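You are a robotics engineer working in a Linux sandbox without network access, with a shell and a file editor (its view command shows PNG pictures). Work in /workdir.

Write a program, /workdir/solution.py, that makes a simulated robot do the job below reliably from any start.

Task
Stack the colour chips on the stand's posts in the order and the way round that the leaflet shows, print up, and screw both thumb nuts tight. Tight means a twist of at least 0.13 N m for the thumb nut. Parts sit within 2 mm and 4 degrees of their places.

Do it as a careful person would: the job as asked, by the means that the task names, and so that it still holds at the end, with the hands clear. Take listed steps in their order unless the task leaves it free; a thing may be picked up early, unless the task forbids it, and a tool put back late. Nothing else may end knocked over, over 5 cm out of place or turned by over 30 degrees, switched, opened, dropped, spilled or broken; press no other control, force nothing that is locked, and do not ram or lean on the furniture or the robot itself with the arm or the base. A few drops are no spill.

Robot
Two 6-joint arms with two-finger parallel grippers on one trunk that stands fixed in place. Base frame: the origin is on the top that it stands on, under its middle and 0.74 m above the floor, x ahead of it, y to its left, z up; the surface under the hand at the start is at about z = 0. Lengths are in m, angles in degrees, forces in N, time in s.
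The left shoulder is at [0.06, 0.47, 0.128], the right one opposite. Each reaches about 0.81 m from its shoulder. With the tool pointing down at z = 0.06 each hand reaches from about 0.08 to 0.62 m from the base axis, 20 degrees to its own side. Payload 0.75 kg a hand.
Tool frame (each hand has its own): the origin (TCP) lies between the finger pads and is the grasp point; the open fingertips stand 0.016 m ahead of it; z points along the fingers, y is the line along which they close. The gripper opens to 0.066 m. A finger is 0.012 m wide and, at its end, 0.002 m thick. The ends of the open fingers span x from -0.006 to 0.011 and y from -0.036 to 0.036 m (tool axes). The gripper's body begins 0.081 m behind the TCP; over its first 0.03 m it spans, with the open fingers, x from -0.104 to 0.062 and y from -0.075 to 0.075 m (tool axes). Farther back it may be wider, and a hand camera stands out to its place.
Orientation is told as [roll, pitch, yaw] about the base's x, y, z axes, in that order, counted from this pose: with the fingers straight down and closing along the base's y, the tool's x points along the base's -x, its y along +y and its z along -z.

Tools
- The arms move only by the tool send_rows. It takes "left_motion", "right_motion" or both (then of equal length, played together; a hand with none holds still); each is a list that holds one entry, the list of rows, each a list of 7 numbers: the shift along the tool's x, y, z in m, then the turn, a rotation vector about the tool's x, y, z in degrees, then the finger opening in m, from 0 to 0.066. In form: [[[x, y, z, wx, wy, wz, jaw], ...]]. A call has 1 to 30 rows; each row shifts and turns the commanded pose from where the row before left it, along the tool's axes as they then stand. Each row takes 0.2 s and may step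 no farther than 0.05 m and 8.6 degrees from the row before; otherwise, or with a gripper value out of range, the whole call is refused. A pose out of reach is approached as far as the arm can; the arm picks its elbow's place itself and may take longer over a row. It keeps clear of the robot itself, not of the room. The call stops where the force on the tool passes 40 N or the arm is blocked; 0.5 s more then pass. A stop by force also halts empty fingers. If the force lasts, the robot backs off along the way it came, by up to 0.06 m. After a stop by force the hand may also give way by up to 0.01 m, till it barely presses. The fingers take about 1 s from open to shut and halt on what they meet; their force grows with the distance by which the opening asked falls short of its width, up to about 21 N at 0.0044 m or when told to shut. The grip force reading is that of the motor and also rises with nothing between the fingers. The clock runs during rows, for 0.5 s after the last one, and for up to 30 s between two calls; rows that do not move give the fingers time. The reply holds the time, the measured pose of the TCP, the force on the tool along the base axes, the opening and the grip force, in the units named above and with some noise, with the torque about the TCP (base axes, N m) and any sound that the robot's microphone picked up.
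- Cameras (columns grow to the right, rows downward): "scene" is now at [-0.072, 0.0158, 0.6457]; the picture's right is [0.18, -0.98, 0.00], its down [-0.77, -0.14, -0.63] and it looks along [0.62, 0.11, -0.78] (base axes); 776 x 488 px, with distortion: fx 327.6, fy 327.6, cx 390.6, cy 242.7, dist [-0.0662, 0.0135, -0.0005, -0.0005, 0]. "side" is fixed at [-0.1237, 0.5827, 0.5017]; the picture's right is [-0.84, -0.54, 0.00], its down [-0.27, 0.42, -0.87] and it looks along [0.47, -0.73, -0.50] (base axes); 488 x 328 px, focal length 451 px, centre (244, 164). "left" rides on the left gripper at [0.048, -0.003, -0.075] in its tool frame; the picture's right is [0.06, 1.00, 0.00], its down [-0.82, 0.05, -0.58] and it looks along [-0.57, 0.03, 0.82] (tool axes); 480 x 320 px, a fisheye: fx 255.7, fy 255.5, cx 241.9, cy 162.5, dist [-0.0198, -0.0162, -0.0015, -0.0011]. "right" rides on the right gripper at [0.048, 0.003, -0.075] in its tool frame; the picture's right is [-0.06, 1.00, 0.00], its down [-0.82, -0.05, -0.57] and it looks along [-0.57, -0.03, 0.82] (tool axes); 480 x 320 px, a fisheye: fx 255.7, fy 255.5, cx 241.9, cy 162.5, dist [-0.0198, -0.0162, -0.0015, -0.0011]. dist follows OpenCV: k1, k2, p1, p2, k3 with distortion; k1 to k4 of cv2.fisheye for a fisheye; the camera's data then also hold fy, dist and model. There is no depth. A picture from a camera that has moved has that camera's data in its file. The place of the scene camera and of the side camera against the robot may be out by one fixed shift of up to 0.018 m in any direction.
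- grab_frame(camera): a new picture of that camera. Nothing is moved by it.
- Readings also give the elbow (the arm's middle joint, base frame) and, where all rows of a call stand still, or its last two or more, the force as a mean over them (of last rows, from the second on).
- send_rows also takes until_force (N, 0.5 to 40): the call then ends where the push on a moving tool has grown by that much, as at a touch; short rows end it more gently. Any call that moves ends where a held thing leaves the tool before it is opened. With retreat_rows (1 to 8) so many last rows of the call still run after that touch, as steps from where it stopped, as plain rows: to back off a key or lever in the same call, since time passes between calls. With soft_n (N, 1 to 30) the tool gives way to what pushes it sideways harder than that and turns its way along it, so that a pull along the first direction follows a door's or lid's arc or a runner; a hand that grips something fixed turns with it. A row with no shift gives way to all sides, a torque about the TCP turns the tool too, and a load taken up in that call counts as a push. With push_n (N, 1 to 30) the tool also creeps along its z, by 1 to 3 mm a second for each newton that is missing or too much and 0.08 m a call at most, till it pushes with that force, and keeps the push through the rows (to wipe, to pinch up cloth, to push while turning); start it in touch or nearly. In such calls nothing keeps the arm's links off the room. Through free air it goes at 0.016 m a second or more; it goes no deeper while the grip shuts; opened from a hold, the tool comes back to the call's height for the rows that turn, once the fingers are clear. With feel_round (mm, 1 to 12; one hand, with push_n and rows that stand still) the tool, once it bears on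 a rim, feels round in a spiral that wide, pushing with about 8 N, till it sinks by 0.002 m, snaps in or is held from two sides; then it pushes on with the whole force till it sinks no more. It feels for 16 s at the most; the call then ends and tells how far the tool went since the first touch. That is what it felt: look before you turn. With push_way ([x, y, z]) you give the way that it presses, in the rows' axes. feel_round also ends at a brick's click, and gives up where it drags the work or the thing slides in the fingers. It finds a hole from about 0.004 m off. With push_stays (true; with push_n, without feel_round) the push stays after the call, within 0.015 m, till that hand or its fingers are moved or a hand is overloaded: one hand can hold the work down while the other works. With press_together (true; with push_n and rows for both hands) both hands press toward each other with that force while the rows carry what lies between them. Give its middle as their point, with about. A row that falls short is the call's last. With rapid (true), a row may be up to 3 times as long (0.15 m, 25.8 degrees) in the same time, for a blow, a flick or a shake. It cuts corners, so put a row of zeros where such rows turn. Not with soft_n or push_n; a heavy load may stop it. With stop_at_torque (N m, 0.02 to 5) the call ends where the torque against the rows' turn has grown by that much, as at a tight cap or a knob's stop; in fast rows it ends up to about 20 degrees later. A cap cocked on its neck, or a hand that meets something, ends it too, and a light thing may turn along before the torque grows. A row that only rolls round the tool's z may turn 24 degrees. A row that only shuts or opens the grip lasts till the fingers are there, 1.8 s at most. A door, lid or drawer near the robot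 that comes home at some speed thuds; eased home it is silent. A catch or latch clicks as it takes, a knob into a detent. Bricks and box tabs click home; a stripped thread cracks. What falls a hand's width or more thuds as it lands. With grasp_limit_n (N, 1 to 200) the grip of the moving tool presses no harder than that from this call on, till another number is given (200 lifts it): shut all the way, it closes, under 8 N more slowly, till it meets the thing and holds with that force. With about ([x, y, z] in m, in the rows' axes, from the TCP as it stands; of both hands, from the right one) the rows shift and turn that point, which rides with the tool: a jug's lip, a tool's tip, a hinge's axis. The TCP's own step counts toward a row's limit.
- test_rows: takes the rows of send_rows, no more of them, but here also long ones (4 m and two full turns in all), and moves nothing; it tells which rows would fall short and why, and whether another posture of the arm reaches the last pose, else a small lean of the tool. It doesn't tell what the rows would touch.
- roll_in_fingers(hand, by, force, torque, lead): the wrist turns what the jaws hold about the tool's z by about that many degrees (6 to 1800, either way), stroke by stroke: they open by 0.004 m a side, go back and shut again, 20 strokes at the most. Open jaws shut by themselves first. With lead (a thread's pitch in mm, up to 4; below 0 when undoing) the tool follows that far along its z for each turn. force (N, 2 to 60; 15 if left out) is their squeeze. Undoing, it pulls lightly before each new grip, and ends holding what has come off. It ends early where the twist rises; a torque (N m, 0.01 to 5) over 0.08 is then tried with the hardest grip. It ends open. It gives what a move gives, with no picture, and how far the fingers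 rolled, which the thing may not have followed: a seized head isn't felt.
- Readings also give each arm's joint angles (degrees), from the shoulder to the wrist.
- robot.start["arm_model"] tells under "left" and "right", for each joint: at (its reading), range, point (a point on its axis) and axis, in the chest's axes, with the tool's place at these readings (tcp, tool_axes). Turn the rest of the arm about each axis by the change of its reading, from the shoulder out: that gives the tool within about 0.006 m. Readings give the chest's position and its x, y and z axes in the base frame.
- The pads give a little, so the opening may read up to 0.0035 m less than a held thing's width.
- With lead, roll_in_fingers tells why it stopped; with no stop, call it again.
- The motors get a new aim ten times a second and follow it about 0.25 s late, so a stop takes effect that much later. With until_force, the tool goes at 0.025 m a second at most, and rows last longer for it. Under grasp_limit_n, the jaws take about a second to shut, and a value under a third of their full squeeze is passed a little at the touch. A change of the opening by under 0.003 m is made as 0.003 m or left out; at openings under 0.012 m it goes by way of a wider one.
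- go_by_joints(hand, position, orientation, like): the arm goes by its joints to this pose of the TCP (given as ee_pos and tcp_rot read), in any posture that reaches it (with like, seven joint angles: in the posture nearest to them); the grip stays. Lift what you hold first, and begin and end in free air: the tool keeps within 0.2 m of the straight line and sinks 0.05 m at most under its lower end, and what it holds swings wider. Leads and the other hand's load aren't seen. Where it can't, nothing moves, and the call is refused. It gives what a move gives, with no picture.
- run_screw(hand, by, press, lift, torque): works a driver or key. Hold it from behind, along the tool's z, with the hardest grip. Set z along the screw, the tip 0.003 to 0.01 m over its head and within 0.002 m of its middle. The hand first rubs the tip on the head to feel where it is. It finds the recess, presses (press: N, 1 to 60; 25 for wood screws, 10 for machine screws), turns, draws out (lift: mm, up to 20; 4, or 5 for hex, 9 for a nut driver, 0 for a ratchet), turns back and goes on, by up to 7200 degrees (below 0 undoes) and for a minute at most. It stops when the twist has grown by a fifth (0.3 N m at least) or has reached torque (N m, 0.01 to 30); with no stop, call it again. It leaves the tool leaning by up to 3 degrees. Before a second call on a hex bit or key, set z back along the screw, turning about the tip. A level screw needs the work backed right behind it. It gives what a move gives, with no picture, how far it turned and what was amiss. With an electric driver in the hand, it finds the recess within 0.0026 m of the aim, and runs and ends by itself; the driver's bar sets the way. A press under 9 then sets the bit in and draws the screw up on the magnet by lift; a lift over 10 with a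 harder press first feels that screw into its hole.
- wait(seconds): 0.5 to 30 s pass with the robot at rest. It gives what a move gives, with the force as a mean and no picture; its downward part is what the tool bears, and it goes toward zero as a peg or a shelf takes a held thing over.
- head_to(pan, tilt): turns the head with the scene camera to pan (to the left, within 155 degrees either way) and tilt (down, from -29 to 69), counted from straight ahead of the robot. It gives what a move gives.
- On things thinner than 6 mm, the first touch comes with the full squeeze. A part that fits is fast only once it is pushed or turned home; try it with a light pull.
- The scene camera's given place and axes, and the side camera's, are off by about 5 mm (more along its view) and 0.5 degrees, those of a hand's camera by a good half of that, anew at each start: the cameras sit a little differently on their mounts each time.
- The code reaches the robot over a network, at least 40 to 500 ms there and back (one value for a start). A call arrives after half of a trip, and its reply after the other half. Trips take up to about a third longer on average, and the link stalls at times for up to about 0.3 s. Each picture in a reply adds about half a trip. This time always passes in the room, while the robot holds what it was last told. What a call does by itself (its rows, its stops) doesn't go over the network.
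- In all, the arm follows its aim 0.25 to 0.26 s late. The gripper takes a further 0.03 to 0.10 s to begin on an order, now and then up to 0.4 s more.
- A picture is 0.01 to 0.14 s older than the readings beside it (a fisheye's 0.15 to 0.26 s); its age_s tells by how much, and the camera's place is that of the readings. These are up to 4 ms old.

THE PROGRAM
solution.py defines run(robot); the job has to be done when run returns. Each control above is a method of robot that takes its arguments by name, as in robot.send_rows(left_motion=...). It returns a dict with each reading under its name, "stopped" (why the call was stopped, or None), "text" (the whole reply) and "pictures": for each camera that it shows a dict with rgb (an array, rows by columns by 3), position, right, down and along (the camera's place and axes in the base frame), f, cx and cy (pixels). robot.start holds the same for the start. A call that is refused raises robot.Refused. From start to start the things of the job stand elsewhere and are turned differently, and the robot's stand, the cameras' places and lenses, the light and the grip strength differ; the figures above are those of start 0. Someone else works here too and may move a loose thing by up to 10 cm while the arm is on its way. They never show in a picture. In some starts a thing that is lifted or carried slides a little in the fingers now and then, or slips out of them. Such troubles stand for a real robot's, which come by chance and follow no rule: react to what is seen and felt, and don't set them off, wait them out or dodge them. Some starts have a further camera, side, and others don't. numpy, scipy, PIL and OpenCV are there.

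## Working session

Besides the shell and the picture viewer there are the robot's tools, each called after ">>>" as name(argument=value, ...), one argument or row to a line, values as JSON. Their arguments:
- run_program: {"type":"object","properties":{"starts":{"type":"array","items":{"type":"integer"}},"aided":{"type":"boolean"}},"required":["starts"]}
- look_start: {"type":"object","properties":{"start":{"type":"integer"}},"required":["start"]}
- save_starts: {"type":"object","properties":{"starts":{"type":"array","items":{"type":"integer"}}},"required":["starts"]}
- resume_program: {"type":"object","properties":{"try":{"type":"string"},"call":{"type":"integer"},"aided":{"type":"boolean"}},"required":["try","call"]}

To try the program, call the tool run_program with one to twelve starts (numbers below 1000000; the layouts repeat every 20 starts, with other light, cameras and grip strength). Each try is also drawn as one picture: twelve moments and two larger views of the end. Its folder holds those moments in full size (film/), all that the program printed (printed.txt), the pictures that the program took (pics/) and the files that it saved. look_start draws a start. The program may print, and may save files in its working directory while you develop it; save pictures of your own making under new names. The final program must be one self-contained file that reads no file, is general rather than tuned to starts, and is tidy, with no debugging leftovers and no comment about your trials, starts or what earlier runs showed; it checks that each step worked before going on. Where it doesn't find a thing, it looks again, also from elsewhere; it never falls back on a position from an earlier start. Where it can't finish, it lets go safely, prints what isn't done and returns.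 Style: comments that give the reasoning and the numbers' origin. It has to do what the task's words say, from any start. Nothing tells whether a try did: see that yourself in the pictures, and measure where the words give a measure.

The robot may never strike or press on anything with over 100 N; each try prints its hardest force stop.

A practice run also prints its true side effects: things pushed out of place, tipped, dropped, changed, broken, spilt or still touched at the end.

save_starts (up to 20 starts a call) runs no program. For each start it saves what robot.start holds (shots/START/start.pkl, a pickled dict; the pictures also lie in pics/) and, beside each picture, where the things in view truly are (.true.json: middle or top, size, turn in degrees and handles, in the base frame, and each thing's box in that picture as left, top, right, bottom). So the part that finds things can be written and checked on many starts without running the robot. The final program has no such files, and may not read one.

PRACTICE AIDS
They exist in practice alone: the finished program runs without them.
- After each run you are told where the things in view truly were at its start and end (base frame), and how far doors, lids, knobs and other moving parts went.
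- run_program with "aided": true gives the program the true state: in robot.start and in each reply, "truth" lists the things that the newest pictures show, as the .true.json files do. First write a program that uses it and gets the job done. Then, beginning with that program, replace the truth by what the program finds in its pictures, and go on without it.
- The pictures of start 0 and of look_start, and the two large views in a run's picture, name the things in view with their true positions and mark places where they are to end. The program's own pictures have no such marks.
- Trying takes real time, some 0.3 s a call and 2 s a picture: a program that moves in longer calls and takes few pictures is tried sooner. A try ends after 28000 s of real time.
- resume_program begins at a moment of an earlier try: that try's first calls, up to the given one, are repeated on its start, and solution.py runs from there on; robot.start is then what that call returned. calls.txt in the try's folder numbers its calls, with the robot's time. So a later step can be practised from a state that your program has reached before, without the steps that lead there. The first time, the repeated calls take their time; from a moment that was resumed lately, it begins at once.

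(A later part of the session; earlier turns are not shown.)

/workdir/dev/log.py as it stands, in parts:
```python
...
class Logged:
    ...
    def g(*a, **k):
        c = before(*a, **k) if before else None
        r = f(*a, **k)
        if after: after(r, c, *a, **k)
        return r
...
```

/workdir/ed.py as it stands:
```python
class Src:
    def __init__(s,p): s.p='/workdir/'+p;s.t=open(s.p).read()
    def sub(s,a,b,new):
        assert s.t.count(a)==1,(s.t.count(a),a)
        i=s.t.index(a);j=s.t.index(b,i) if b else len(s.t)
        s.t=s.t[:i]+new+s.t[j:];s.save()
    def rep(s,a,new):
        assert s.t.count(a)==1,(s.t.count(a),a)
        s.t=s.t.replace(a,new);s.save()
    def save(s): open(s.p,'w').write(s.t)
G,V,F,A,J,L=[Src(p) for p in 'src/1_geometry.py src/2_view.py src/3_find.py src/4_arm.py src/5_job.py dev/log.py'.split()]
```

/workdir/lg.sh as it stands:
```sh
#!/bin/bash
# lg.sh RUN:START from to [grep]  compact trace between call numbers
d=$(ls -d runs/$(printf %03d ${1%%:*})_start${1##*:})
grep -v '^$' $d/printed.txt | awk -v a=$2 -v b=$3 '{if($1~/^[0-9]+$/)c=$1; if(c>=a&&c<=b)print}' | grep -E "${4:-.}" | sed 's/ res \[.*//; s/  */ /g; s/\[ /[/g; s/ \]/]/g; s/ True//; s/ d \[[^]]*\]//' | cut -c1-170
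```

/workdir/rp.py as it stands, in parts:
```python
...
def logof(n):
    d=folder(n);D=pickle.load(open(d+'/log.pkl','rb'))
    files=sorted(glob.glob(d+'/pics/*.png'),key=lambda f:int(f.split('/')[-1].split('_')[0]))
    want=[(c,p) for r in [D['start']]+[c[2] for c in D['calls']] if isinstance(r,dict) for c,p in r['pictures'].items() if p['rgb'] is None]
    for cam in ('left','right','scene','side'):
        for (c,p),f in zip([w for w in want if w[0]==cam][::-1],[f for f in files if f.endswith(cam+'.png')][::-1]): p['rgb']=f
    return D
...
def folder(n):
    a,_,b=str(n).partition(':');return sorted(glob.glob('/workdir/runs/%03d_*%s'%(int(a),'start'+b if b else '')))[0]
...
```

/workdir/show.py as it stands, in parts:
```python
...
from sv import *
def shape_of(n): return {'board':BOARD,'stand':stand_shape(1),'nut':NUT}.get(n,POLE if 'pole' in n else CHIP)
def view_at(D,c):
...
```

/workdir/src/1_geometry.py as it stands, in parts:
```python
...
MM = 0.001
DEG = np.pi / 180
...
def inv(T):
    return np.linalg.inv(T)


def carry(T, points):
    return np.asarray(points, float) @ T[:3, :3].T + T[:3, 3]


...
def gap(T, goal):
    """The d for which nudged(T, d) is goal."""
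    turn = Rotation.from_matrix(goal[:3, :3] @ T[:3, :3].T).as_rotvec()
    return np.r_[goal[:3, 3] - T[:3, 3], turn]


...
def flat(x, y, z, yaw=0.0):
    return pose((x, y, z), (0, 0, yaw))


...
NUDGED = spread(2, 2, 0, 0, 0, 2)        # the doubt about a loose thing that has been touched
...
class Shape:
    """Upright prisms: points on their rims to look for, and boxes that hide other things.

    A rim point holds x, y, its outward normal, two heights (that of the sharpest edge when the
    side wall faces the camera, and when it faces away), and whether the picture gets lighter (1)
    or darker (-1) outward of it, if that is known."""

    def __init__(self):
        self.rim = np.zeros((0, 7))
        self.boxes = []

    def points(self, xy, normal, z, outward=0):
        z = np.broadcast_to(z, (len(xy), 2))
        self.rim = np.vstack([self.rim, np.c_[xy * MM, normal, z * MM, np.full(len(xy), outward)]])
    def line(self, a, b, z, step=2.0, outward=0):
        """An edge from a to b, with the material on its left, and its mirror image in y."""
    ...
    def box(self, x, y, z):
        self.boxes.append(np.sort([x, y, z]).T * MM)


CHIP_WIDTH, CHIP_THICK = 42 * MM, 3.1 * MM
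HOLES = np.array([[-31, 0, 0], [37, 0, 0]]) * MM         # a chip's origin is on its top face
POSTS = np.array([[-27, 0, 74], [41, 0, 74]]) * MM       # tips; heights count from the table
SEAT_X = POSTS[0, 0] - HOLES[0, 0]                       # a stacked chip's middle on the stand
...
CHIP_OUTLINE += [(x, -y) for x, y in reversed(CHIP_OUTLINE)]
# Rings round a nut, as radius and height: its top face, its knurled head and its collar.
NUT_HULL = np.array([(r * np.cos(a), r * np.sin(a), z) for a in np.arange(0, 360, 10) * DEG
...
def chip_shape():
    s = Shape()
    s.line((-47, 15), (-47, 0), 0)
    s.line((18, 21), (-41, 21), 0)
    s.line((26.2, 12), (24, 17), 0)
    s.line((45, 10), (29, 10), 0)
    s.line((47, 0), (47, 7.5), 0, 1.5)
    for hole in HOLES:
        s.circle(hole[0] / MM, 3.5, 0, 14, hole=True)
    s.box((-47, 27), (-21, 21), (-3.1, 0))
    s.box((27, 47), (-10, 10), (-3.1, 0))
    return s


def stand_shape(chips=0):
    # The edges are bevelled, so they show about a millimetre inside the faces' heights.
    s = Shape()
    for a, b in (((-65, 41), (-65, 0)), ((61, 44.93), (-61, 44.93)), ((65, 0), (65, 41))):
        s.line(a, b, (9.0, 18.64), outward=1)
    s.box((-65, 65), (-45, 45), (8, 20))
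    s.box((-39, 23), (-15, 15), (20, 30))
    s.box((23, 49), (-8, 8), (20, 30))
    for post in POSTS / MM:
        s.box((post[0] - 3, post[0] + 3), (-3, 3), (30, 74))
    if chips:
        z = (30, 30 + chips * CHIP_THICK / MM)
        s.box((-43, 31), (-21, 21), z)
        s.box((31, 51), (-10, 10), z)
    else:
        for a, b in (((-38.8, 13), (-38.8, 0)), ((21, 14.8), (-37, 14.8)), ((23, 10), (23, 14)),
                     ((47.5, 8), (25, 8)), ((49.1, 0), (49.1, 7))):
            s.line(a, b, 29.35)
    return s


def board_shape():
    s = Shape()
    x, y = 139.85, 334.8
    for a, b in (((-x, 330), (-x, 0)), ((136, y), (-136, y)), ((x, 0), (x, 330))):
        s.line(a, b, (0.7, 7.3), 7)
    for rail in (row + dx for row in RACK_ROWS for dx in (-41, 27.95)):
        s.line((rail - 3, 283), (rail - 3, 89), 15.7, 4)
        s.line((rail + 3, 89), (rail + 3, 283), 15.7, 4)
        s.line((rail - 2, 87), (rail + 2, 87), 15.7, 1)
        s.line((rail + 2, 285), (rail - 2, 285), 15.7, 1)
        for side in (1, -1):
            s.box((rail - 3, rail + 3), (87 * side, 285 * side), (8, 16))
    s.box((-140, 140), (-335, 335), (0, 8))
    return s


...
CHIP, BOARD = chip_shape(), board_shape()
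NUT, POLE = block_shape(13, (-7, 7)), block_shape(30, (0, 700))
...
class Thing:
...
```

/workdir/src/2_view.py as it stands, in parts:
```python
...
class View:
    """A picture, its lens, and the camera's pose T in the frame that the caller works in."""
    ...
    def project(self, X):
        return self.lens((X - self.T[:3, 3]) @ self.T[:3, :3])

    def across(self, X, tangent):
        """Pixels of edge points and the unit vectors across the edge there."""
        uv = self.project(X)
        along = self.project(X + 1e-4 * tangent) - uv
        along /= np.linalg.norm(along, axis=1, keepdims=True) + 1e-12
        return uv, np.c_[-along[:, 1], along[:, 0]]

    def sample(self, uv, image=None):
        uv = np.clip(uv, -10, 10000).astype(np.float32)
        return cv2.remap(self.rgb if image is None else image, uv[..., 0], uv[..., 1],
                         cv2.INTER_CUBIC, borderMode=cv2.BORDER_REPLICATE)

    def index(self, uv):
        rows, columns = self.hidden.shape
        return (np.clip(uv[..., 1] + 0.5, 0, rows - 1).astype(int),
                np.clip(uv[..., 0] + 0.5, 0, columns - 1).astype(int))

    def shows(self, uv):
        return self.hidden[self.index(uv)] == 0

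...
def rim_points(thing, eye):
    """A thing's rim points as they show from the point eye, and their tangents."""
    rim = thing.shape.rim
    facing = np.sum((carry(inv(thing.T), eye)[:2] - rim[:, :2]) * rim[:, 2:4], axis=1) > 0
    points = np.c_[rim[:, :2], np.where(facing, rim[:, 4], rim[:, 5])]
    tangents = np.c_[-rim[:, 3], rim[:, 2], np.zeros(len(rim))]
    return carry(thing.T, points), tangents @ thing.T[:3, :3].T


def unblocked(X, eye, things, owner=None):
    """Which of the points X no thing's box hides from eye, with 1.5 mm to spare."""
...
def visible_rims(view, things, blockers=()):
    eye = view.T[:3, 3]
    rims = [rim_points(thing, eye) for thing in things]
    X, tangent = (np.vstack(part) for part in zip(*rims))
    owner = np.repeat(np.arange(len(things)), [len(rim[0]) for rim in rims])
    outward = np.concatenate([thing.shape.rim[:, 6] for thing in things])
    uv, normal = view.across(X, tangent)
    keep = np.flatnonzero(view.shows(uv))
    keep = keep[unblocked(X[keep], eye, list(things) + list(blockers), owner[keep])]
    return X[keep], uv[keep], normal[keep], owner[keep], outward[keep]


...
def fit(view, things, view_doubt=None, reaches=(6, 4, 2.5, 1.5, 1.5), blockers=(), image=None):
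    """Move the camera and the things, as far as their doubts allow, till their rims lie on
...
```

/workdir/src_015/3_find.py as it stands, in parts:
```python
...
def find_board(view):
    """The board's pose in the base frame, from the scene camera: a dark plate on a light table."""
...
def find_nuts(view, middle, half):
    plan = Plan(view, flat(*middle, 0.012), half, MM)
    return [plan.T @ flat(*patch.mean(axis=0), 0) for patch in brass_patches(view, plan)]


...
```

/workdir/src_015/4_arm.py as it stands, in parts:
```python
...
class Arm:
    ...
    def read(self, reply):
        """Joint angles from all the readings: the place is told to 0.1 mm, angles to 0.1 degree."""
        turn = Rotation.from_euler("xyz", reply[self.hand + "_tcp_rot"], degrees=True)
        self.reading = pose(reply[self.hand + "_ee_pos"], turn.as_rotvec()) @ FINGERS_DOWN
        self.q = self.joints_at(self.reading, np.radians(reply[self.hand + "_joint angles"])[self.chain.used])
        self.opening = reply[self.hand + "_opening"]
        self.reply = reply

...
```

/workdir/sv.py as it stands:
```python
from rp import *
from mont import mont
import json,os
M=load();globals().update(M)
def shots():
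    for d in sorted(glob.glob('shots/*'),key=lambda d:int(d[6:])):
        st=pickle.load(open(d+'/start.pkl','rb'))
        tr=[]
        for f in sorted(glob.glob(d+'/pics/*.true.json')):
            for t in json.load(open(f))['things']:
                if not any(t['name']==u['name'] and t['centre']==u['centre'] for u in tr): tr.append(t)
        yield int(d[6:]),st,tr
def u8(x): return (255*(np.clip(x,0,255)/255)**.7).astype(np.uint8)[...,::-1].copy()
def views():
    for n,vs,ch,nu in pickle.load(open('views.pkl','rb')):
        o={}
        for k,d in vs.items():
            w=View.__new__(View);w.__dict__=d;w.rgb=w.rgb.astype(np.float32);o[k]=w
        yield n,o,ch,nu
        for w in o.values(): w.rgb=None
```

```bash
cd /workdir && sed -i "s/first=False;c=int(lines\[i-1\].split()\[0\])/first=False;c=[int(x.split()[0]) for x in lines[i0:i] if 'look' in x and 'held' in x][-1]/; s/for x in lines\[i0:i\] if 'look' in x\]):/for x in lines[i0:i] if 'look' in x and 'held' in x]):/" t27.py && python3 t27.py
```

```text
B 0 51 median [  0.02  -0.05   1.   107.  ] std [0.24 0.17] max [0.69 0.4 ] minmatch 0.98 [-0.17 -0.14 -0.05 -0.1   0.25  0.05  0.68  0.13  0.26]
B 1 40 median [-0.25  0.03  1.   77.5 ] std [0.33 0.24] max [1.54 0.65] minmatch 0.96 [-0.1  -0.2  -0.29 -0.35 -0.44 -0.11 -0.49 -1.49 -0.36]
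C 0 51 median [  0.04  -0.02   0.87 161.  ] std [0.24 0.18] max [0.65 0.51] minmatch 0.78 [-0.15 -0.2  -0.05 -0.15  0.23  0.01  0.61  0.18  0.22]
C 1 40 median [  0.06   0.01   0.86 112.  ] std [0.43 0.25] max [1.34 0.75] minmatch 0.78 [ 0.11 -0.43  0.2   0.84  0.48 -0.12 -0.43 -0.2   0.01]
E 0 51 median [-1.4  -0.    0.78 55.  ] std [0.57 0.52] max [2.25 1.17] minmatch 0.63 [-1.06 -2.11 -1.44 -0.19 -1.22 -1.61 -1.62 -1.51 -1.29]
E 1 40 median [ 0.11 -0.17  0.97 34.5 ] std [0.45 0.58] max [1.24 1.41] minmatch 0.58 [ 0.27 -0.48  0.26  0.87  0.67 -0.1  -0.43 -0.18  0.07]
F 0 51 median [ -0.06  -0.01   0.87 161.  ] std [0.22 0.18] max [0.53 0.52] minmatch 0.77 [-0.23 -0.32 -0.11 -0.19  0.12 -0.08  0.51  0.03  0.12]
F 1 40 median [  0.06   0.01   0.86 112.  ] std [0.43 0.25] max [1.34 0.75] minmatch 0.78 [ 0.11 -0.43  0.2   0.84  0.48 -0.12 -0.43 -0.2   0.01]
```

View /workdir/v/s.png

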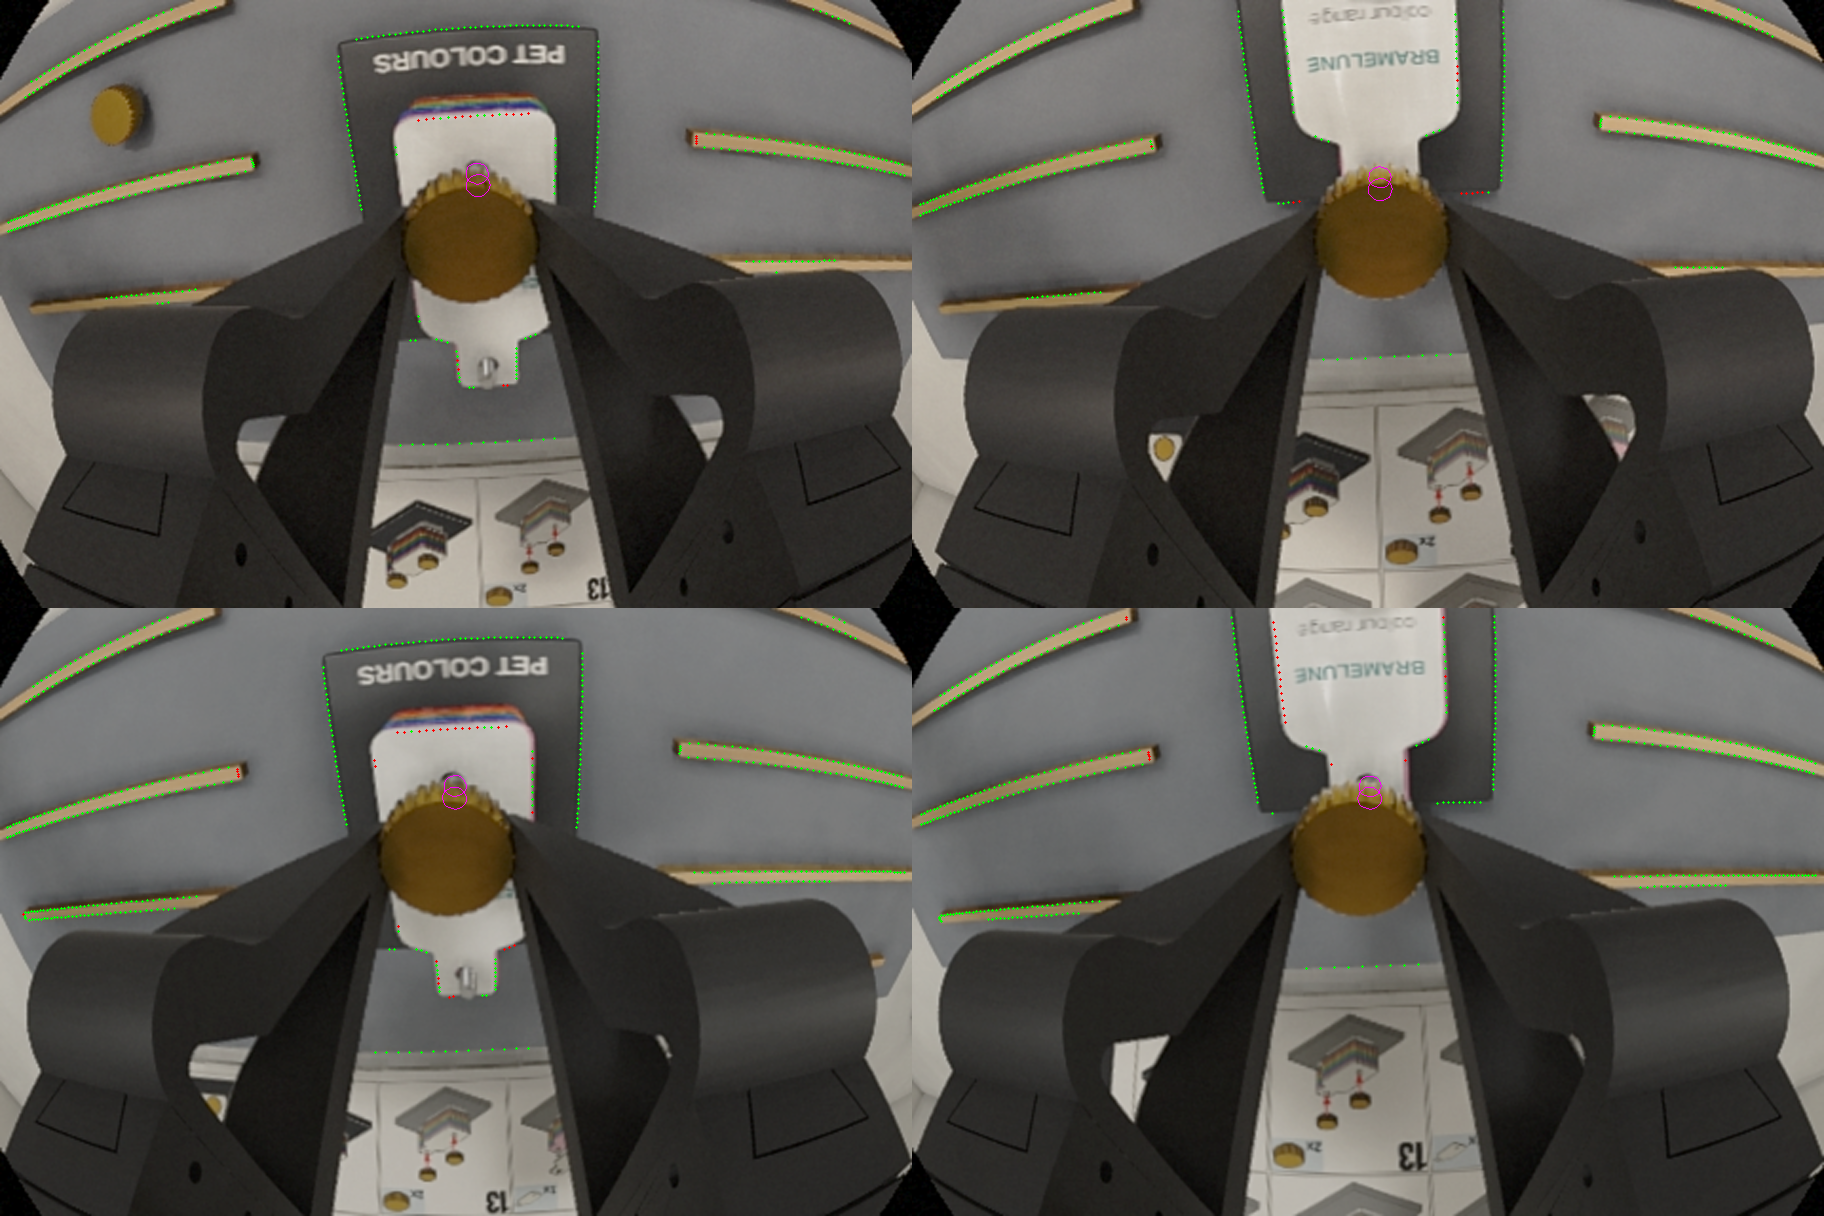

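```bash
cd /workdir && cat > t28.py <<'EOF'
exec(open('t24.py').read().split("Vs={")[0])
# apparent position of each edge (mm outward of nominal) vs view slope, for a stand assumed at (-13,0)
foot={'f_rear':((-65,-38),(-65,38),(-1,0)),'f_front':((65,-38),(65,38),(1,0)),'f_left':((-58,45),(58,45),(0,1)),'f_right':((-58,-45),(58,-45),(0,-1))}
R={k:[] for k in foot}
for s in (21,43,65,88,110,131,153,174,196,219,224,238):
    run='15:%d'%s;D=logof(run);lines=open(folder(run)+'/printed.txt').read().split('\n')
    last=[int(l.split()[0]) for l in lines if 'LET_GO' in l or 'Trying' in l and 0][0]-4
    for c,L in D['extra'].items():
        if c>last: continue
        v,th,held=view_at(D,c);st=[t for t in th if t.name=='stand'][0];st.T=flat(-.013,0,0);st.shape=stand_shape(0);eye=v.T[:3,3]
        for k,(a,b,n) in foot.items():
            xy=np.linspace(a,b,40)*MM;top=carry(st.T,np.c_[xy,np.full(40,.01864)])
            ss=np.arange(-4,14,.25)*MM;X=top[:,None]+ss[:,None]*np.r_[n,0];bl=[st]+([held] if held else [])
            ok=v.shows(v.project(X)).all(1)&unblocked(X[:,0]+(0,0,.002),eye,bl)&unblocked(X[:,-1]+(0,0,.002),eye,bl)
            if ok.sum()<10: continue
            p=np.median(v.sample(v.project(X[ok])).mean(2),0);g=p[4:]-p[:-4]
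            R[k].append((((eye-top[0])[:2]@n)/(eye[2]-.0186),ss[2:-2][g.argmax()]/MM,g.max()))
for k,a in R.items():
    a=np.array(a);print(k)
    for lo in np.arange(-1.2,1.2,.15):
        b=a[(a[:,0]>=lo)&(a[:,0]<lo+.15)]
        if len(b)>2: print('  slope %.2f n %d  s'%(b[:,0].mean(),len(b)),np.percentile(b[:,1],[10,50,90]),'g %.0f'%np.median(b[:,2]))
EOF
python3 t28.py; for s in 174 219; do a=$(grep 'STACK white' runs/015_start$s/printed.txt | tail -1 | awk '{print $1}'); b=$(grep 'SEAT_NUT' runs/015_start$s/printed.txt | head -1| awk '{print $1+3}'); ./lg.sh 15:$s $((a+8)) $b 'stand|LET_GO' | cut -c1-110; done
```

```text
f_rear
  slope 0.14 n 6  s [0.75 0.75 1.12] g 19
  slope 0.18 n 20  s [0.75 1.   1.25] g 23
f_front
  slope -0.69 n 49  s [-0.5   0.    0.25] g 20
  slope -0.52 n 7  s [0. 0. 0.] g 22
  slope -0.42 n 6  s [0.   0.12 1.62] g 16
  slope -0.20 n 3  s [0.  0.  3.6] g 9
f_left
  slope -0.94 n 11  s [0.5 0.5 1. ] g 18
  slope -0.37 n 8  s [0.25 0.5  0.5 ] g 22
  slope 0.20 n 3  s [1.8 5.  5.6] g 10
  slope 0.37 n 12  s [5.78 6.25 6.72] g 20
  slope 0.55 n 12  s [4.28 7.75 8.22] g 13
  slope 0.83 n 4  s [ 9.65 10.12 10.43] g 22
  slope 1.01 n 10  s [10.45 11.75 12.32] g 13
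  slope 1.07 n 8  s [11.93 12.25 12.32] g 13
f_right
  slope -0.95 n 13  s [-0.25 -0.25  0.2 ] g 16
  slope -0.78 n 7  s [-0.5  -0.5  -0.15] g 23
  slope -0.70 n 4  s [-0.25 -0.25 -0.25] g 27
  slope -0.35 n 5  s [-0.5  -0.5  -0.25] g 25
  slope -0.25 n 3  s [-0.5 -0.5 -0.3] g 25
  slope 0.36 n 12  s [2.   2.38 2.73] g 19
  slope 0.55 n 11  s [3.5  3.75 4.  ] g 21
  slope 1.06 n 11  s [7.25 7.75 8.25] g 14
 250 501 look r 0.97 tool [-7.3 71.4 112.5 -0.1 -0.1 -0.2] stand [-13.1 1. 0.] 0.50 held [-2.3 0. -7.2 0.1 0.2
 252 507 look r 0.98 tool [-6.5 3.1 93.9 1. -1.2 -0.1] stand [-13.1 0.9 0.] 1.00 held [-2.4 0. -7.1 0.4 0.1 0.
 254 513 look r 0.98 tool [-7.3 1.1 94.2 0.6 -0.9 0.1] stand [-13.1 0.8 0.] 1.00 held [-2.3 0. -7.2 0.1 0.2 -0
 257 516 look r 0.99 tool [-7.3 0.4 77.8 -1. 0.4 -0.] stand [-13.1 0.8 -0.1] 1.00 held [-2.3 0.1 -7.2 -0.5 0.1
 257 516 LET_GO right
 260 521 look r 0.97 tool [-7.5 -0.9 113.8 -1.2 0.7 -0.1] stand [-13.1 0.7 0.] 1.00
 265 527 look r 0.92 tool [-142.1 -86.4 115.1 0.2 0. 50.] stand [-12.8 0.8 0.1] 0.68
 267 531 look r 0.93 tool [-141.7 63.8 114.1 -0. -0.3 -49.8] stand [-12.8 0.8 0.1] 0.48
 269 534 look r 0.84 tool [-229. -8.8 115.4 0.5 -0.5 -0.] stand [-12.7 0.7 0.] 0.77
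 271 536 look r 0.83 tool [-221.2 -11.3 113.7 -0.3 -0.3 0.1] stand [-12.5 0.6 0.] 0.78
 273 541 look r 0.76 tool [-218.4 -2.8 41.2 4. -1.4 -0.] stand [-12.5 0.6 0.] 0.73
 275 546 look r 0.74 tool [-218.4 -2.9 41.7 4.1 -1.2 0.1] stand [-12.4 0.5 0.] 0.71
 278 551 look r 0.67 tool [-219. -10.2 18.5 -0.2 -0.6 0.] stand [-12.4 0.5 0.] 0.60 held [-4.2 -0.2 -11.3 0. 0
 281 556 look r 0.99 tool [-36.1 -0.4 113.2 -0.2 -0. 0.1] stand [-12.7 0.5 -0.] 1.00 held [-4.3 -0.1 -11.3 0. 
 250 503 look r 0.98 tool [-6.7 72.6 112. 0. 0.9 -0.2] stand [-13.1 0.7 -0.] 0.59 held [-2. -0.2 -8.1 0.4 -0.6
 252 509 look r 0.99 tool [-7.5 2.4 95.1 0.5 -0. 0.2] stand [-13.1 0.7 -0.] 1.00 held [-2. -0.2 -8.1 0.6 -0.5 
 254 515 look r 0.99 tool [-7.1 2.1 96.9 0.4 -0.5 0.] stand [-13.1 0.7 -0.] 1.00 held [-2.1 -0.2 -8.1 0.5 -0.6
 256 518 look r 0.99 tool [-7.5 1.1 79.3 -1.2 1.1 0.1] stand [-12.7 0.8 -0.1] 1.00 held [-2. -0.2 -8.1 0.3 -0.
 256 518 LET_GO right
 259 521 look r 0.99 tool [-6.8 2.1 114.3 -1.3 1.3 0.1] stand [-13.2 0.8 -0.1] 1.00
 264 528 look r 0.95 tool [-114.8 -124.3 112.2 -0. 0. 50.3] stand [-12.6 0.8 -0.1] 0.79
 266 532 look r 0.96 tool [-114.7 29.6 115. -0.2 -0.2 -50.2] stand [-12.6 0.8 -0.1] 0.88
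 268 535 look r 0.87 tool [-203. -44.9 115.8 0.8 -0.3 -0.] stand [-12.5 0.8 -0.] 0.74
 270 536 look r 0.86 tool [-194.6 -46.2 114. 0. -0. 0.2] stand [-12.5 0.5 -0.] 0.76
 272 542 look r 0.75 tool [-190.2 -39.5 41.3 4.2 -1.8 0.3] stand [-12.4 0.4 -0.1] 0.73
 274 546 look r 0.77 tool [-190.9 -38.7 41.6 4.5 -1.6 0.1] stand [-12.3 0.4 -0.1] 0.75
 276 551 look r 0.78 tool [-191.2 -39. 42.3 4.4 -1.6 0.2] stand [-12.2 0.3 -0.1] 0.82
 279 556 look r 0.66 tool [-193.4 -47.5 17.4 -0.3 -0.1 0.2] stand [-12.2 0.3 -0.1] 0.71 held [-3.9 -0.3 -10.3 
 282 561 look r 0.99 tool [-35.7 2.4 114.2 0.1 0.2 -0.2] stand [-12.6 0.4 -0.1] 1.00 held [-4. -0.3 -10.3 0. 0
```

```bash
cd /workdir && python3 - <<'EOF'
from ed import *
G.rep('''    side wall faces the camera, and when it faces away), and whether the picture gets lighter (1)
    or darker (-1) outward of it, if that is known."""''','''    side wall faces the camera, NaN if there is none then, and when it faces away), and 1 if the
    picture is known to get lighter outward of it."""''')
G.sub('def stand_shape','def board_shape','''def stand_shape(chips=(), bottom=np.nan):
    """The stand with chips on it. Its edges are bevelled, so they show about a millimetre under
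    the faces. The foot's bottom edge merges with its shadow and serves for a rough search only."""
    s = Shape()
    for a, b in (((-65, 41), (-65, 0)), ((61, 44.93), (-61, 44.93)), ((65, 0), (65, 41))):
        s.line(a, b, (bottom, 18.64), outward=1)
    s.box((-65, 65), (-45, 45), (8, 20))
    s.box((-39, 23), (-15, 15), (20, 30))
    s.box((23, 49), (-8, 8), (20, 30))
    for post in POSTS / MM:
        s.box((post[0] - 3, post[0] + 3), (-3, 3), (30, 74))
    if not chips:
        for a, b in (((-38.8, 13), (-38.8, 0)), ((21, 14.8), (-37, 14.8)), ((23, 10), (23, 14)),
                     ((47.5, 8), (25, 8)), ((49.1, 0), (49.1, 7))):
            s.line(a, b, 29.35)
        return s
    top = 30 + len(chips) * CHIP_THICK / MM
    s.box((-43, 31), (-21, 21), (30, top))
    s.box((31, 51), (-10, 10), (30, top))
    if chips[-1].name != "black":                        # which has no edges against the foot
        for a, b in np.add(CHIP_EDGES, (SEAT_X / MM, 0)):
            s.line(a, b, (np.nan, top))
    return s


''')
G.sub('''    s.line((-47, 15), (-47, 0), 0)''','    for hole in HOLES:','''    for a, b in CHIP_EDGES:
        s.line(a, b, 0)
''')
G.rep('''# Rings round a nut''','''CHIP_EDGES = [((-47, 15), (-47, 0)), ((18, 21), (-41, 21)), ((26.2, 12), (24, 17)), ((45, 10), (29, 10)),
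              ((47, 0), (47, 7.5))]                      # the straight parts of one half
# Rings round a nut''')
G.rep("CHIP_WIDTH, CHIP_THICK = 42 * MM, 3.1 * MM","CHIP_WIDTH, CHIP_THICK = 42 * MM, 3.15 * MM")
V.sub("    facing = np.sum(","    points = np.c_","""    eye = carry(inv(thing.T), eye)
    facing = np.sum((eye[:2] - rim[:, :2]) * rim[:, 2:4], axis=1) > 0.08 * eye[2]     # by more than a sliver
""")
V.rep("""    uv, normal = view.across(X, tangent)
    keep = np.flatnonzero(view.shows(uv))""","""    uv, normal = view.across(np.nan_to_num(X), tangent)
    keep = np.flatnonzero(view.shows(uv) & np.isfinite(X[:, 2]))""")
EOF
sed -i "s/'stand':stand_shape(1)/'stand':stand_shape([Thing('black',CHIP,None)])/" show.py
cat > t29.py <<'EOF'
from show import *
ORDER='black brown red orange yellow green teal blue purple pink white'.split()
R={}
for s in (21,43,65,88,110,131,153,174,196,219,224,238):
    run='15:%d'%s;D=logof(run);lines=open(folder(run)+'/printed.txt').read().split('\n');n=0
    for i,l in enumerate(lines):
        w=l.split()
        if ' STACK ' in l: n=ORDER.index(w[-1])
        if 'FASTEN' in l: n=11
        if 'look' in l and 'held' in l:
            c=int(w[0]);v,th,held=view_at(D,c);st=[t for t in th if t.name=='stand']
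            if not st: continue
            T0=st[0].T;d=carry(inv(T0),held.T[:3,3])
            if abs(d[1])>.085 or abs(d[0])>.06: continue
            kind=('nut%d'%(d[0]>0) if held.shape is NUT else 'beside' if abs(d[1])>.03 else 'over')+('' if n>1 else str(n))
            chips=[Thing(x,CHIP,None) for x in ORDER[:n]];out=[]
            for top in (0,1):
                sh=stand_shape(chips if top or not n else chips[:-1]+[Thing('black',CHIP,None)])
                t=Thing('stand',sh,T0,NUDGED);left=fit(v,[t],None,blockers=[held])[1]
                out+=[*(gap(T0,t.T)[[0,1,5]]/(MM,MM,DEG)),*(np.sqrt(np.diag(left))[[0,1,5]]/(MM,MM,DEG)),t.match,t.seen]
            R.setdefault(kind,[]).append(out)
for k,a in sorted(R.items()):
    a=np.array(a);print(k,len(a))
    for b in (a[:,:8],a[:,8:]): print('   d med',np.median(b[:,:3],0),'std',b[:,:3].std(0),'max',np.abs(b[:,:3]).max(0),'sig90',np.percentile(b[:,3:6],90,0),'match',np.percentile(b[:,6],[0,10,50]),'seen',np.percentile(b[:,7],[0,50]))
EOF
python3 t29.py
```

```text
beside 95
   d med [0. 0. 0.] std [0.23 0.3  0.12] max [0.88 1.69 0.5 ] sig90 [2. 2. 2.] match [0. 0. 1.] seen [ 0. 53.]
   d med [-0.09 -0.08 -0.03] std [0.59 0.75 0.19] max [1.54 2.51 0.61] sig90 [0.22 0.1  0.21] match [0.71 0.84 0.96] seen [35. 93.]
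beside0 12
   d med [-0.05 -0.06 -0.07] std [0.13 0.03 0.05] max [0.49 0.1  0.18] sig90 [0.12 0.06 0.12] match [0.93 0.94 0.98] seen [119. 132.]
   d med [-0.05 -0.06 -0.07] std [0.13 0.03 0.05] max [0.49 0.1  0.18] sig90 [0.12 0.06 0.12] match [0.93 0.94 0.98] seen [119. 132.]
beside1 11
   d med [-0.   -0.03 -0.06] std [0.   0.04 0.05] max [0.   0.09 0.19] sig90 [2.   0.07 0.14] match [1. 1. 1.] seen [52. 54.]
   d med [-0.   -0.03 -0.06] std [0.   0.04 0.05] max [0.   0.09 0.19] sig90 [2.   0.07 0.14] match [1. 1. 1.] seen [52. 54.]
nut0 60
   d med [-1.42  0.01  0.01] std [0.58 0.03 0.04] max [1.89 0.09 0.12] sig90 [0.06 0.08 0.11] match [0.99 1.   1.  ] seen [ 97. 106.]
   d med [-1.42  0.05  0.06] std [0.58 0.14 0.18] max [1.91 0.3  0.38] sig90 [0.06 0.05 0.07] match [0.8  0.85 0.92] seen [131. 144.]
nut1 40
   d med [-0.22  0.01 -0.03] std [0.21 0.06 0.12] max [0.7  0.2  0.41] sig90 [2.   0.08 0.13] match [0.95 0.96 1.  ] seen [67.  77.5]
   d med [ 0.01  0.   -0.01] std [0.42 0.18 0.22] max [1.19 0.39 0.49] sig90 [0.19 0.06 0.12] match [0.76 0.8  0.87] seen [ 97. 112.]
over 254
   d med [-0.  0.  0.] std [0.08 0.08 0.08] max [0.76 0.96 0.39] sig90 [2.   0.07 0.16] match [0.   0.99 1.  ] seen [ 0.  68.5]
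   d med [-0.  0. -0.] std [0.12 0.09 0.12] max [0.94 0.96 1.08] sig90 [2.   0.07 0.16] match [0.   0.96 1.  ] seen [ 0. 69.]
over0 43
   d med [ 0.   -0.01 -0.08] std [0.29 0.05 0.13] max [1.04 0.15 0.54] sig90 [2.   0.42 1.  ] match [0.   0.83 0.96] seen [ 0. 74.]
   d med [ 0.   -0.01 -0.08] std [0.29 0.05 0.13] max [1.04 0.15 0.54] sig90 [2.   0.42 1.  ] match [0.   0.83 0.96] seen [ 0. 74.]
over1 28
   d med [-0.   -0.01  0.  ] std [0.15 0.02 0.06] max [0.6  0.06 0.2 ] sig90 [2.   0.06 0.14] match [0.95 1.   1.  ] seen [65.  69.5]
   d med [-0.   -0.01  0.  ] std [0.15 0.02 0.06] max [0.6  0.06 0.2 ] sig90 [2.   0.06 0.14] match [0.95 1.   1.  ] seen [65.  69.5]
```

```bash
cd /workdir && python3 - <<'EOF'
from ed import *
G.sub('def stand_shape','def board_shape','''def stand_shape(chips=0, bottom=np.nan):
    """The stand with so many chips on it. Its edges are bevelled, so they show about a millimetre under
    the faces. The foot's bottom edge merges with its shadow and serves for a rough search only."""
    s = Shape()
    for a, b in (((-65, 41), (-65, 0)), ((61, 44.93), (-61, 44.93)), ((65, 0), (65, 41))):
        s.line(a, b, (bottom, 18.64), outward=1)
    s.box((-65, 65), (-45, 45), (8, 20))
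    s.box((-39, 23), (-15, 15), (20, 30))
    s.box((23, 49), (-8, 8), (20, 30))
    for post in POSTS / MM:
        s.box((post[0] - 3, post[0] + 3), (-3, 3), (30, 74))
    if chips:
        z = (30, 30 + chips * CHIP_THICK / MM)
        s.box((-43, 31), (-21, 21), z)
        s.box((31, 51), (-10, 10), z)
    else:
        for a, b in (((-38.8, 13), (-38.8, 0)), ((21, 14.8), (-37, 14.8)), ((23, 10), (23, 14)),
                     ((47.5, 8), (25, 8)), ((49.1, 0), (49.1, 7))):
            s.line(a, b, 29.35)
    return s


''')
G.rep('''    for a, b in CHIP_EDGES:
        s.line(a, b, 0)
''','''    s.line((-47, 15), (-47, 0), 0)
    s.line((18, 21), (-41, 21), 0)
    s.line((26.2, 12), (24, 17), 0)
    s.line((45, 10), (29, 10), 0)
    s.line((47, 0), (47, 7.5), 0, 1.5)
''')
G.sub("CHIP_EDGES = ","# Rings round a nut","")
EOF
cat > t30.py <<'EOF'
from show import *
import os
for d in sorted(glob.glob('runs/01[0-5]_*')):
    if not os.path.exists(d+'/log.pkl'): continue
    run='%d:%s'%(int(d[5:8]),d.split('start')[1]);D=logof(run);out=[]
    for n,k,r in D['calls']:
        if n=='grab_frame' and k['camera']=='scene' and len(out)<3:
            v=View(fat(r)['pictures']['scene']);b=find_board(v)
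            if b is not None: out.append(sorted(tuple((T[:2,3]/MM).round().astype(int).tolist()) for T in find_nuts(v,(-.05,0),(.3,.45)) if T[0,3]<-.115))
    print(run,out,[l.strip()[14:60] for l in open(d+'/printed.txt') if 'Trying' in l][:4])
EOF
python3 t30.py | cut -c1-330
```

```text
10:18 [[(-208, -143), (-151, 60)], [(-208, -143), (-151, 60)], [(-208, -143), (-151, 60)]] ['the nut is no longer where it was', 'the nut is no longer where it was', "out of the right hand's reach", "out of the right hand's reach"]
10:4 [[(-242, -44), (-151, -212)], [(-243, -45), (-151, -212)], [(-243, -45), (-151, -212)]] ['the nut is no longer where it was', 'the nut is no longer where it was', 'the nut is no longer where it was', 'the nut is no longer where it was']
10:6 [[(-186, -93), (-130, -22)], [(-186, -93), (-130, -23)], [(-186, -93), (-130, -22)]] ['the nut is no longer where it was', 'the nut is no longer where it was', 'the nut is no longer where it was', 'the nut is no longer where it was']
10:8 [[(-233, 34), (-199, -55)], [(-233, 34), (-199, -55)], [(-233, 34), (-199, -55)]] ['the nut is no longer where it was', 'the nut is no longer where it was', 'the nut is no longer where it was', 'the nut is no longer where it was']
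11:18 [[(-208, -143), (-151, 60)], [(-208, -143), (-151, 60)], [(-208, -144), (-151, 60)]] ['the nut is no longer where it was', 'the nut is no longer where it was', 'the nut is no longer where it was', 'the nut is no longer where it was']
11:4 [[(-242, -45), (-151, -212)], [(-243, -45), (-151, -212)], [(-151, -212)]] ['the nut is no longer where it was', 'the nut is no longer where it was', 'the nut is no longer where it was', 'the nut is no longer where it was']
11:6 [[(-186, -93), (-130, -22)], [(-186, -93), (-130, -23)], [(-186, -94)]] []
12:15 [[(-222, -1), (-151, -95)], [(-222, -1), (-151, -95)]] []
12:2 [[(-196, -34), (-192, 29)], [(-196, -34), (-192, 29)], [(-196, -34), (-192, 29)]] ['the green is no longer where it was', "the teal chip doesn't lie on the stack"]
12:4 [[(-243, -45), (-151, -212)], [(-243, -45), (-151, -212)], [(-244, -45), (-151, -212)]] ['the black is no longer where it was', "the red chip doesn't lie on the stack", 'the stand is no longer where it was', 'the stand is no longer where it was']
12:7 [[(-167, -205)], [(-206, -33), (-167, -205)], [(-206, -33), (-167, -205)]] ["the green chip doesn't lie on the stack", 'the nut is no longer where it was']
13:0 [[(-213, -48), (-190, 44)], [(-213, -48), (-190, 44)], [(-190, 44)]] []
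13:18 [[(-208, -143), (-151, 60)], [(-208, -143), (-151, 60)], [(-151, 60)]] []
13:4 [[(-243, -45), (-151, -212)], [(-243, -45), (-151, -212)], [(-243, -45), (-151, -212)]] ['the nut is no longer where it was', 'the nut is no longer where it was', 'the nut is no longer where it was']
13:6 [[(-186, -93), (-130, -23)], [(-186, -93), (-130, -23)], [(-130, -22)]] []
14:15 [[(-222, -1), (-151, -95)], [(-222, -1), (-151, -95)], [(-151, -95)]] ['the right hand: stopped in row 11 (right hand)', 'the stand is no longer where it was', 'the right hand: stopped in row 5 (right hand):']
14:17 [[(-252, -97), (-136, 8)], [(-252, -97), (-136, 8)], [(-136, 8)]] ['the right hand: stopped in row 11 (right hand)']
14:9 [[(-204, 51), (-194, -102)], [(-204, 51), (-194, -102)], [(-204, 50)]] ['the right hand: stopped in row 11 (right hand)']
15:110 [[(-219, -68), (-193, 32)], [(-219, -68), (-193, 32)], [(-219, -68), (-193, 32)]] ['the black is no longer where it was', "the white chip didn't go over the posts", 'the stand is no longer where it was']
15:131 [[(-253, -54), (-187, -43)], [(-254, -54), (-187, -43)], [(-254, -54), (-187, -43)]] ['the black is no longer where it was', "the pink chip didn't go over the posts"]
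15:153 [[(-206, -12), (-188, -93)], [(-206, -12), (-188, -93)]] ['the stand is no longer where it was', "the teal chip didn't go over the posts", "out of the left hand's reach", "out of the left hand's reach"]
15:174 [[(-224, -10), (-189, 64)], [(-224, -10), (-189, 64)], [(-224, -10), (-189, 64)]] ['the black is no longer where it was']
15:196 [[(-235, -86), (-178, 16)]] ["the black chip didn't go over the posts", "out of the left hand's reach", "out of the left hand's reach", "out of the left hand's reach"]
15:21 [[(-248, -38), (-205, -107)]] ["the green chip didn't go over the posts", "out of the left hand's reach", "out of the left hand's reach", "out of the left hand's reach"]
15:219 [[(-198, -46), (-135, -63)], [(-198, -46), (-135, -63)], [(-136, -63)]] ['the stand is no longer where it was']
15:224 [[(-244, -45), (-151, -212)], [(-244, -45), (-151, -212)], [(-244, -45), (-151, -212)]] ['the black is no longer where it was', "the orange chip didn't go over the posts", 'the right hand: stopped in row 14 (right hand)']
15:238 [[(-208, -144), (-151, 60)], [(-208, -144), (-151, 60)], [(-151, 60)]] []
15:43 [[(-206, -54), (-201, 1)], [(-206, -54), (-201, 1)], [(-202, 1)]] ['the right hand: stopped in row 3 (right hand):', 'the right hand: stopped in row 11 (right hand)', 'the stand is no longer where it was']
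15:65 [[(-238, -116), (-212, 49)], [(-238, -116), (-212, 49)], [(-238, -116), (-212, 49)]] ['the orange is no longer where it was', 'the orange is no longer where it was', 'the orange is no longer where it was', 'the pink is no longer where it was']
15:88 [[(-233, 34), (-199, -55)], [(-233, 34), (-199, -55)], [(-233, 34), (-199, -55)]] ['the stand is no longer where it was', 'the right hand: stopped in row 9 (right hand):', "the nut didn't go over the post"]
```

```bash
cd /workdir && for s in 21 110 131 153 196 224; do echo "== $s"; grep -B4 "didn't go over the posts" runs/015_start$s/printed.txt | grep -v Trying | sed 's/ res \[.*//; s/  */ /g; s/\[ /[/g; s/ \]/]/g; s/ True//' | cut -c1-190; done; cat t21.py | head -30
```

```text
== 21
 123 247 look l 0.91 d [0.5 -0.4 -0.3] tool [-30. -1.5 106. 0.5 -26.6 -0.2] stand [-13.2 0.2 -0.] 1.00 held [13.1 0.3 -22.7 -1.1 25.7 0.4] 0.70
 123 247 miss 0.7
 126 252 lower False 4.8 F [-0.8, -1.6, 13.4]
 127 252 look l 0.90 d [-0.3 0. -0.3] tool [-29.6 -2.5 91.3 1.8 -27.1 -0.8] stand [-13.2 0.2 -0.] 1.00 held [13.1 0.4 -22.7 -1.1 26.2 0.3] 0.68
== 110
 294 644 look r 0.97 d [-0.4 -0.1 -0.1] tool [-9.5 1.8 97.3 0.6 -20.2 -0.] stand [-13.2 0.8 -0.] 1.00 held [-0.9 0.1 -7.8 0.3 19.6 -0.3] 0.65
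 294 644 miss 1.0
 296 649 lower False 5.2 F [-5.1, -8.1, 13.2]
 297 649 look r 0.97 d [-0.3 0.1 -0.] tool [-9.6 1.3 84.9 -0.8 -19.8 0.2] stand [-13.2 0.8 -0.] 1.00 held [-0.9 0. -7.6 0.6 19.4 -0.3] 0.65
== 131
 239 548 look r 0.98 d [-0.1 -0.1 -0.1] tool [-3.8 1.3 94.8 0.2 -0.7 0.1] stand [-12.4 0.6 -0.] 1.00 held [-3.6 -0.1 -6.1 1. -0.1 -0.] 0.98
 239 548 miss 0.5
 241 553 lower False 4.8 F [-6.0, -6.8, 14.5]
 242 553 look r 0.98 d [0.1 -0. 0.2] tool [-3.4 1.4 83. -0.9 0. 0.1] stand [-12.4 0.7 -0.] 1.00 held [-3.5 -0.2 -6. 0.9 -0.1 -0.] 1.00
== 153
 155 299 look l 0.96 d [0.2 0.2 0.1] tool [-24.3 -0.6 93.9 -0.4 -19.7 1.] stand [-11.7 0.1 -0.1] 1.00 held [13.3 -0.1 -13.1 -0.4 19.5 -1.] 0.78
 155 299 miss 0.2
 157 303 lower False 4.8 F [1.8, -7.7, 15.9]
 158 303 look l 0.98 d [0. -0.1 0.1] tool [-24. -1.2 84.8 0.3 -20.1 0.5] stand [-11.7 0.1 -0.1] 1.00 held [13.3 -0.1 -13.1 -0.3 19.5 -0.9] 0.77
== 196
 36 79 look l 0.98 d [0.1 0.1 0.1] tool [-9.1 -1.4 93.6 -1.2 -22.9 1.2] stand [-12.8 0.5 -0.] 0.85 held [-2.1 1. -7.4 0.1 22.2 -1.] 0.67
 36 79 miss 0.7
 39 85 lower False 7.9 F [-3.7, 9.9, 12.0]
 40 85 look l 0.97 d [0.1 0. -0.1] tool [-9. -2.3 87.6 -0.6 -23.2 0.8] stand [-12.8 0.5 -0.] 1.00 held [-2.4 1.1 -6.7 0.2 25. -1.2] 0.58
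== 224
 103 224 look r 0.87 d [0.1 0. 0.2] tool [-6.3 1.5 99.7 0.1 -13.2 -0.9] stand [-12.3 0.3 -0.1] 0.98 held [-2.9 -0.3 -8.5 1.7 12.4 0.2] 0.85
 103 224 miss 0.6
 105 229 lower False 5.7 F [-2.2, -2.5, 13.4]
 106 229 look r 0.87 d [-0.1 0. 0.] tool [-6.7 0.8 86.5 -1.5 -12.4 -0.4] stand [-12.3 0.3 -0.1] 0.98 held [-2.9 -0.3 -8.4 1.3 12.4 0.3] 0.81
from sv import *
import re
R=[]
for d in sorted(glob.glob('runs/%03d_*'%int(sys.argv[1]))):
    s=d.split('start')[1];D=pickle.load(open(d+'/log.pkl','rb'));X=D['extra']
    lines=[l for l in open(d+'/printed.txt').read().split('\n') if l]
    def holes(c):
        L=X[c];st=[T for n,T,m in L['things'] if n=='stand'][0];tool=L['T']@inv(L['mount'])
        return (carry(inv(st)@tool@L['held'][1],HOLES-(0,0,CHIP_THICK))-POSTS)/MM,st
    out=[]
    for i,l in enumerate(lines):
        if ' lower ' in l and 'look' in lines[i+1] and 'miss' in lines[i-1] and 'held' in lines[i+1]:
            c1,c0=int(lines[i+1].split()[0]),int(lines[i-1].split()[0])
            if X[c1]['held'][0]=='nut': continue
            h,st1=holes(c1);st0=holes(c0)[1];H=X[c0]['held'][1]
            lean=round(tilt_of(FINGERS_DOWN@H)/DEG);ok='didn' not in lines[i+2]
            out.append((lean,ok,float(lines[i-1].split()[3]),*h[0],*h[1],*((st1-st0)[:2,3]/MM),float(lines[i+1].split()[-1])))
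            if lean>5 or not ok: print(s,c0,X[c1]['held'][0],lines[i+1].split()[3],np.array(out[-1]).round(1))
    o=np.array([x for x in out if x[0]<5 and x[1]])
    if len(o): print(s,'n',len(o),'mean',o.mean(0)[[2,3,4,6,7,9,10,11]].round(2),'sd',o.std(0)[[3,4,6,7,9,10]].round(2))
```

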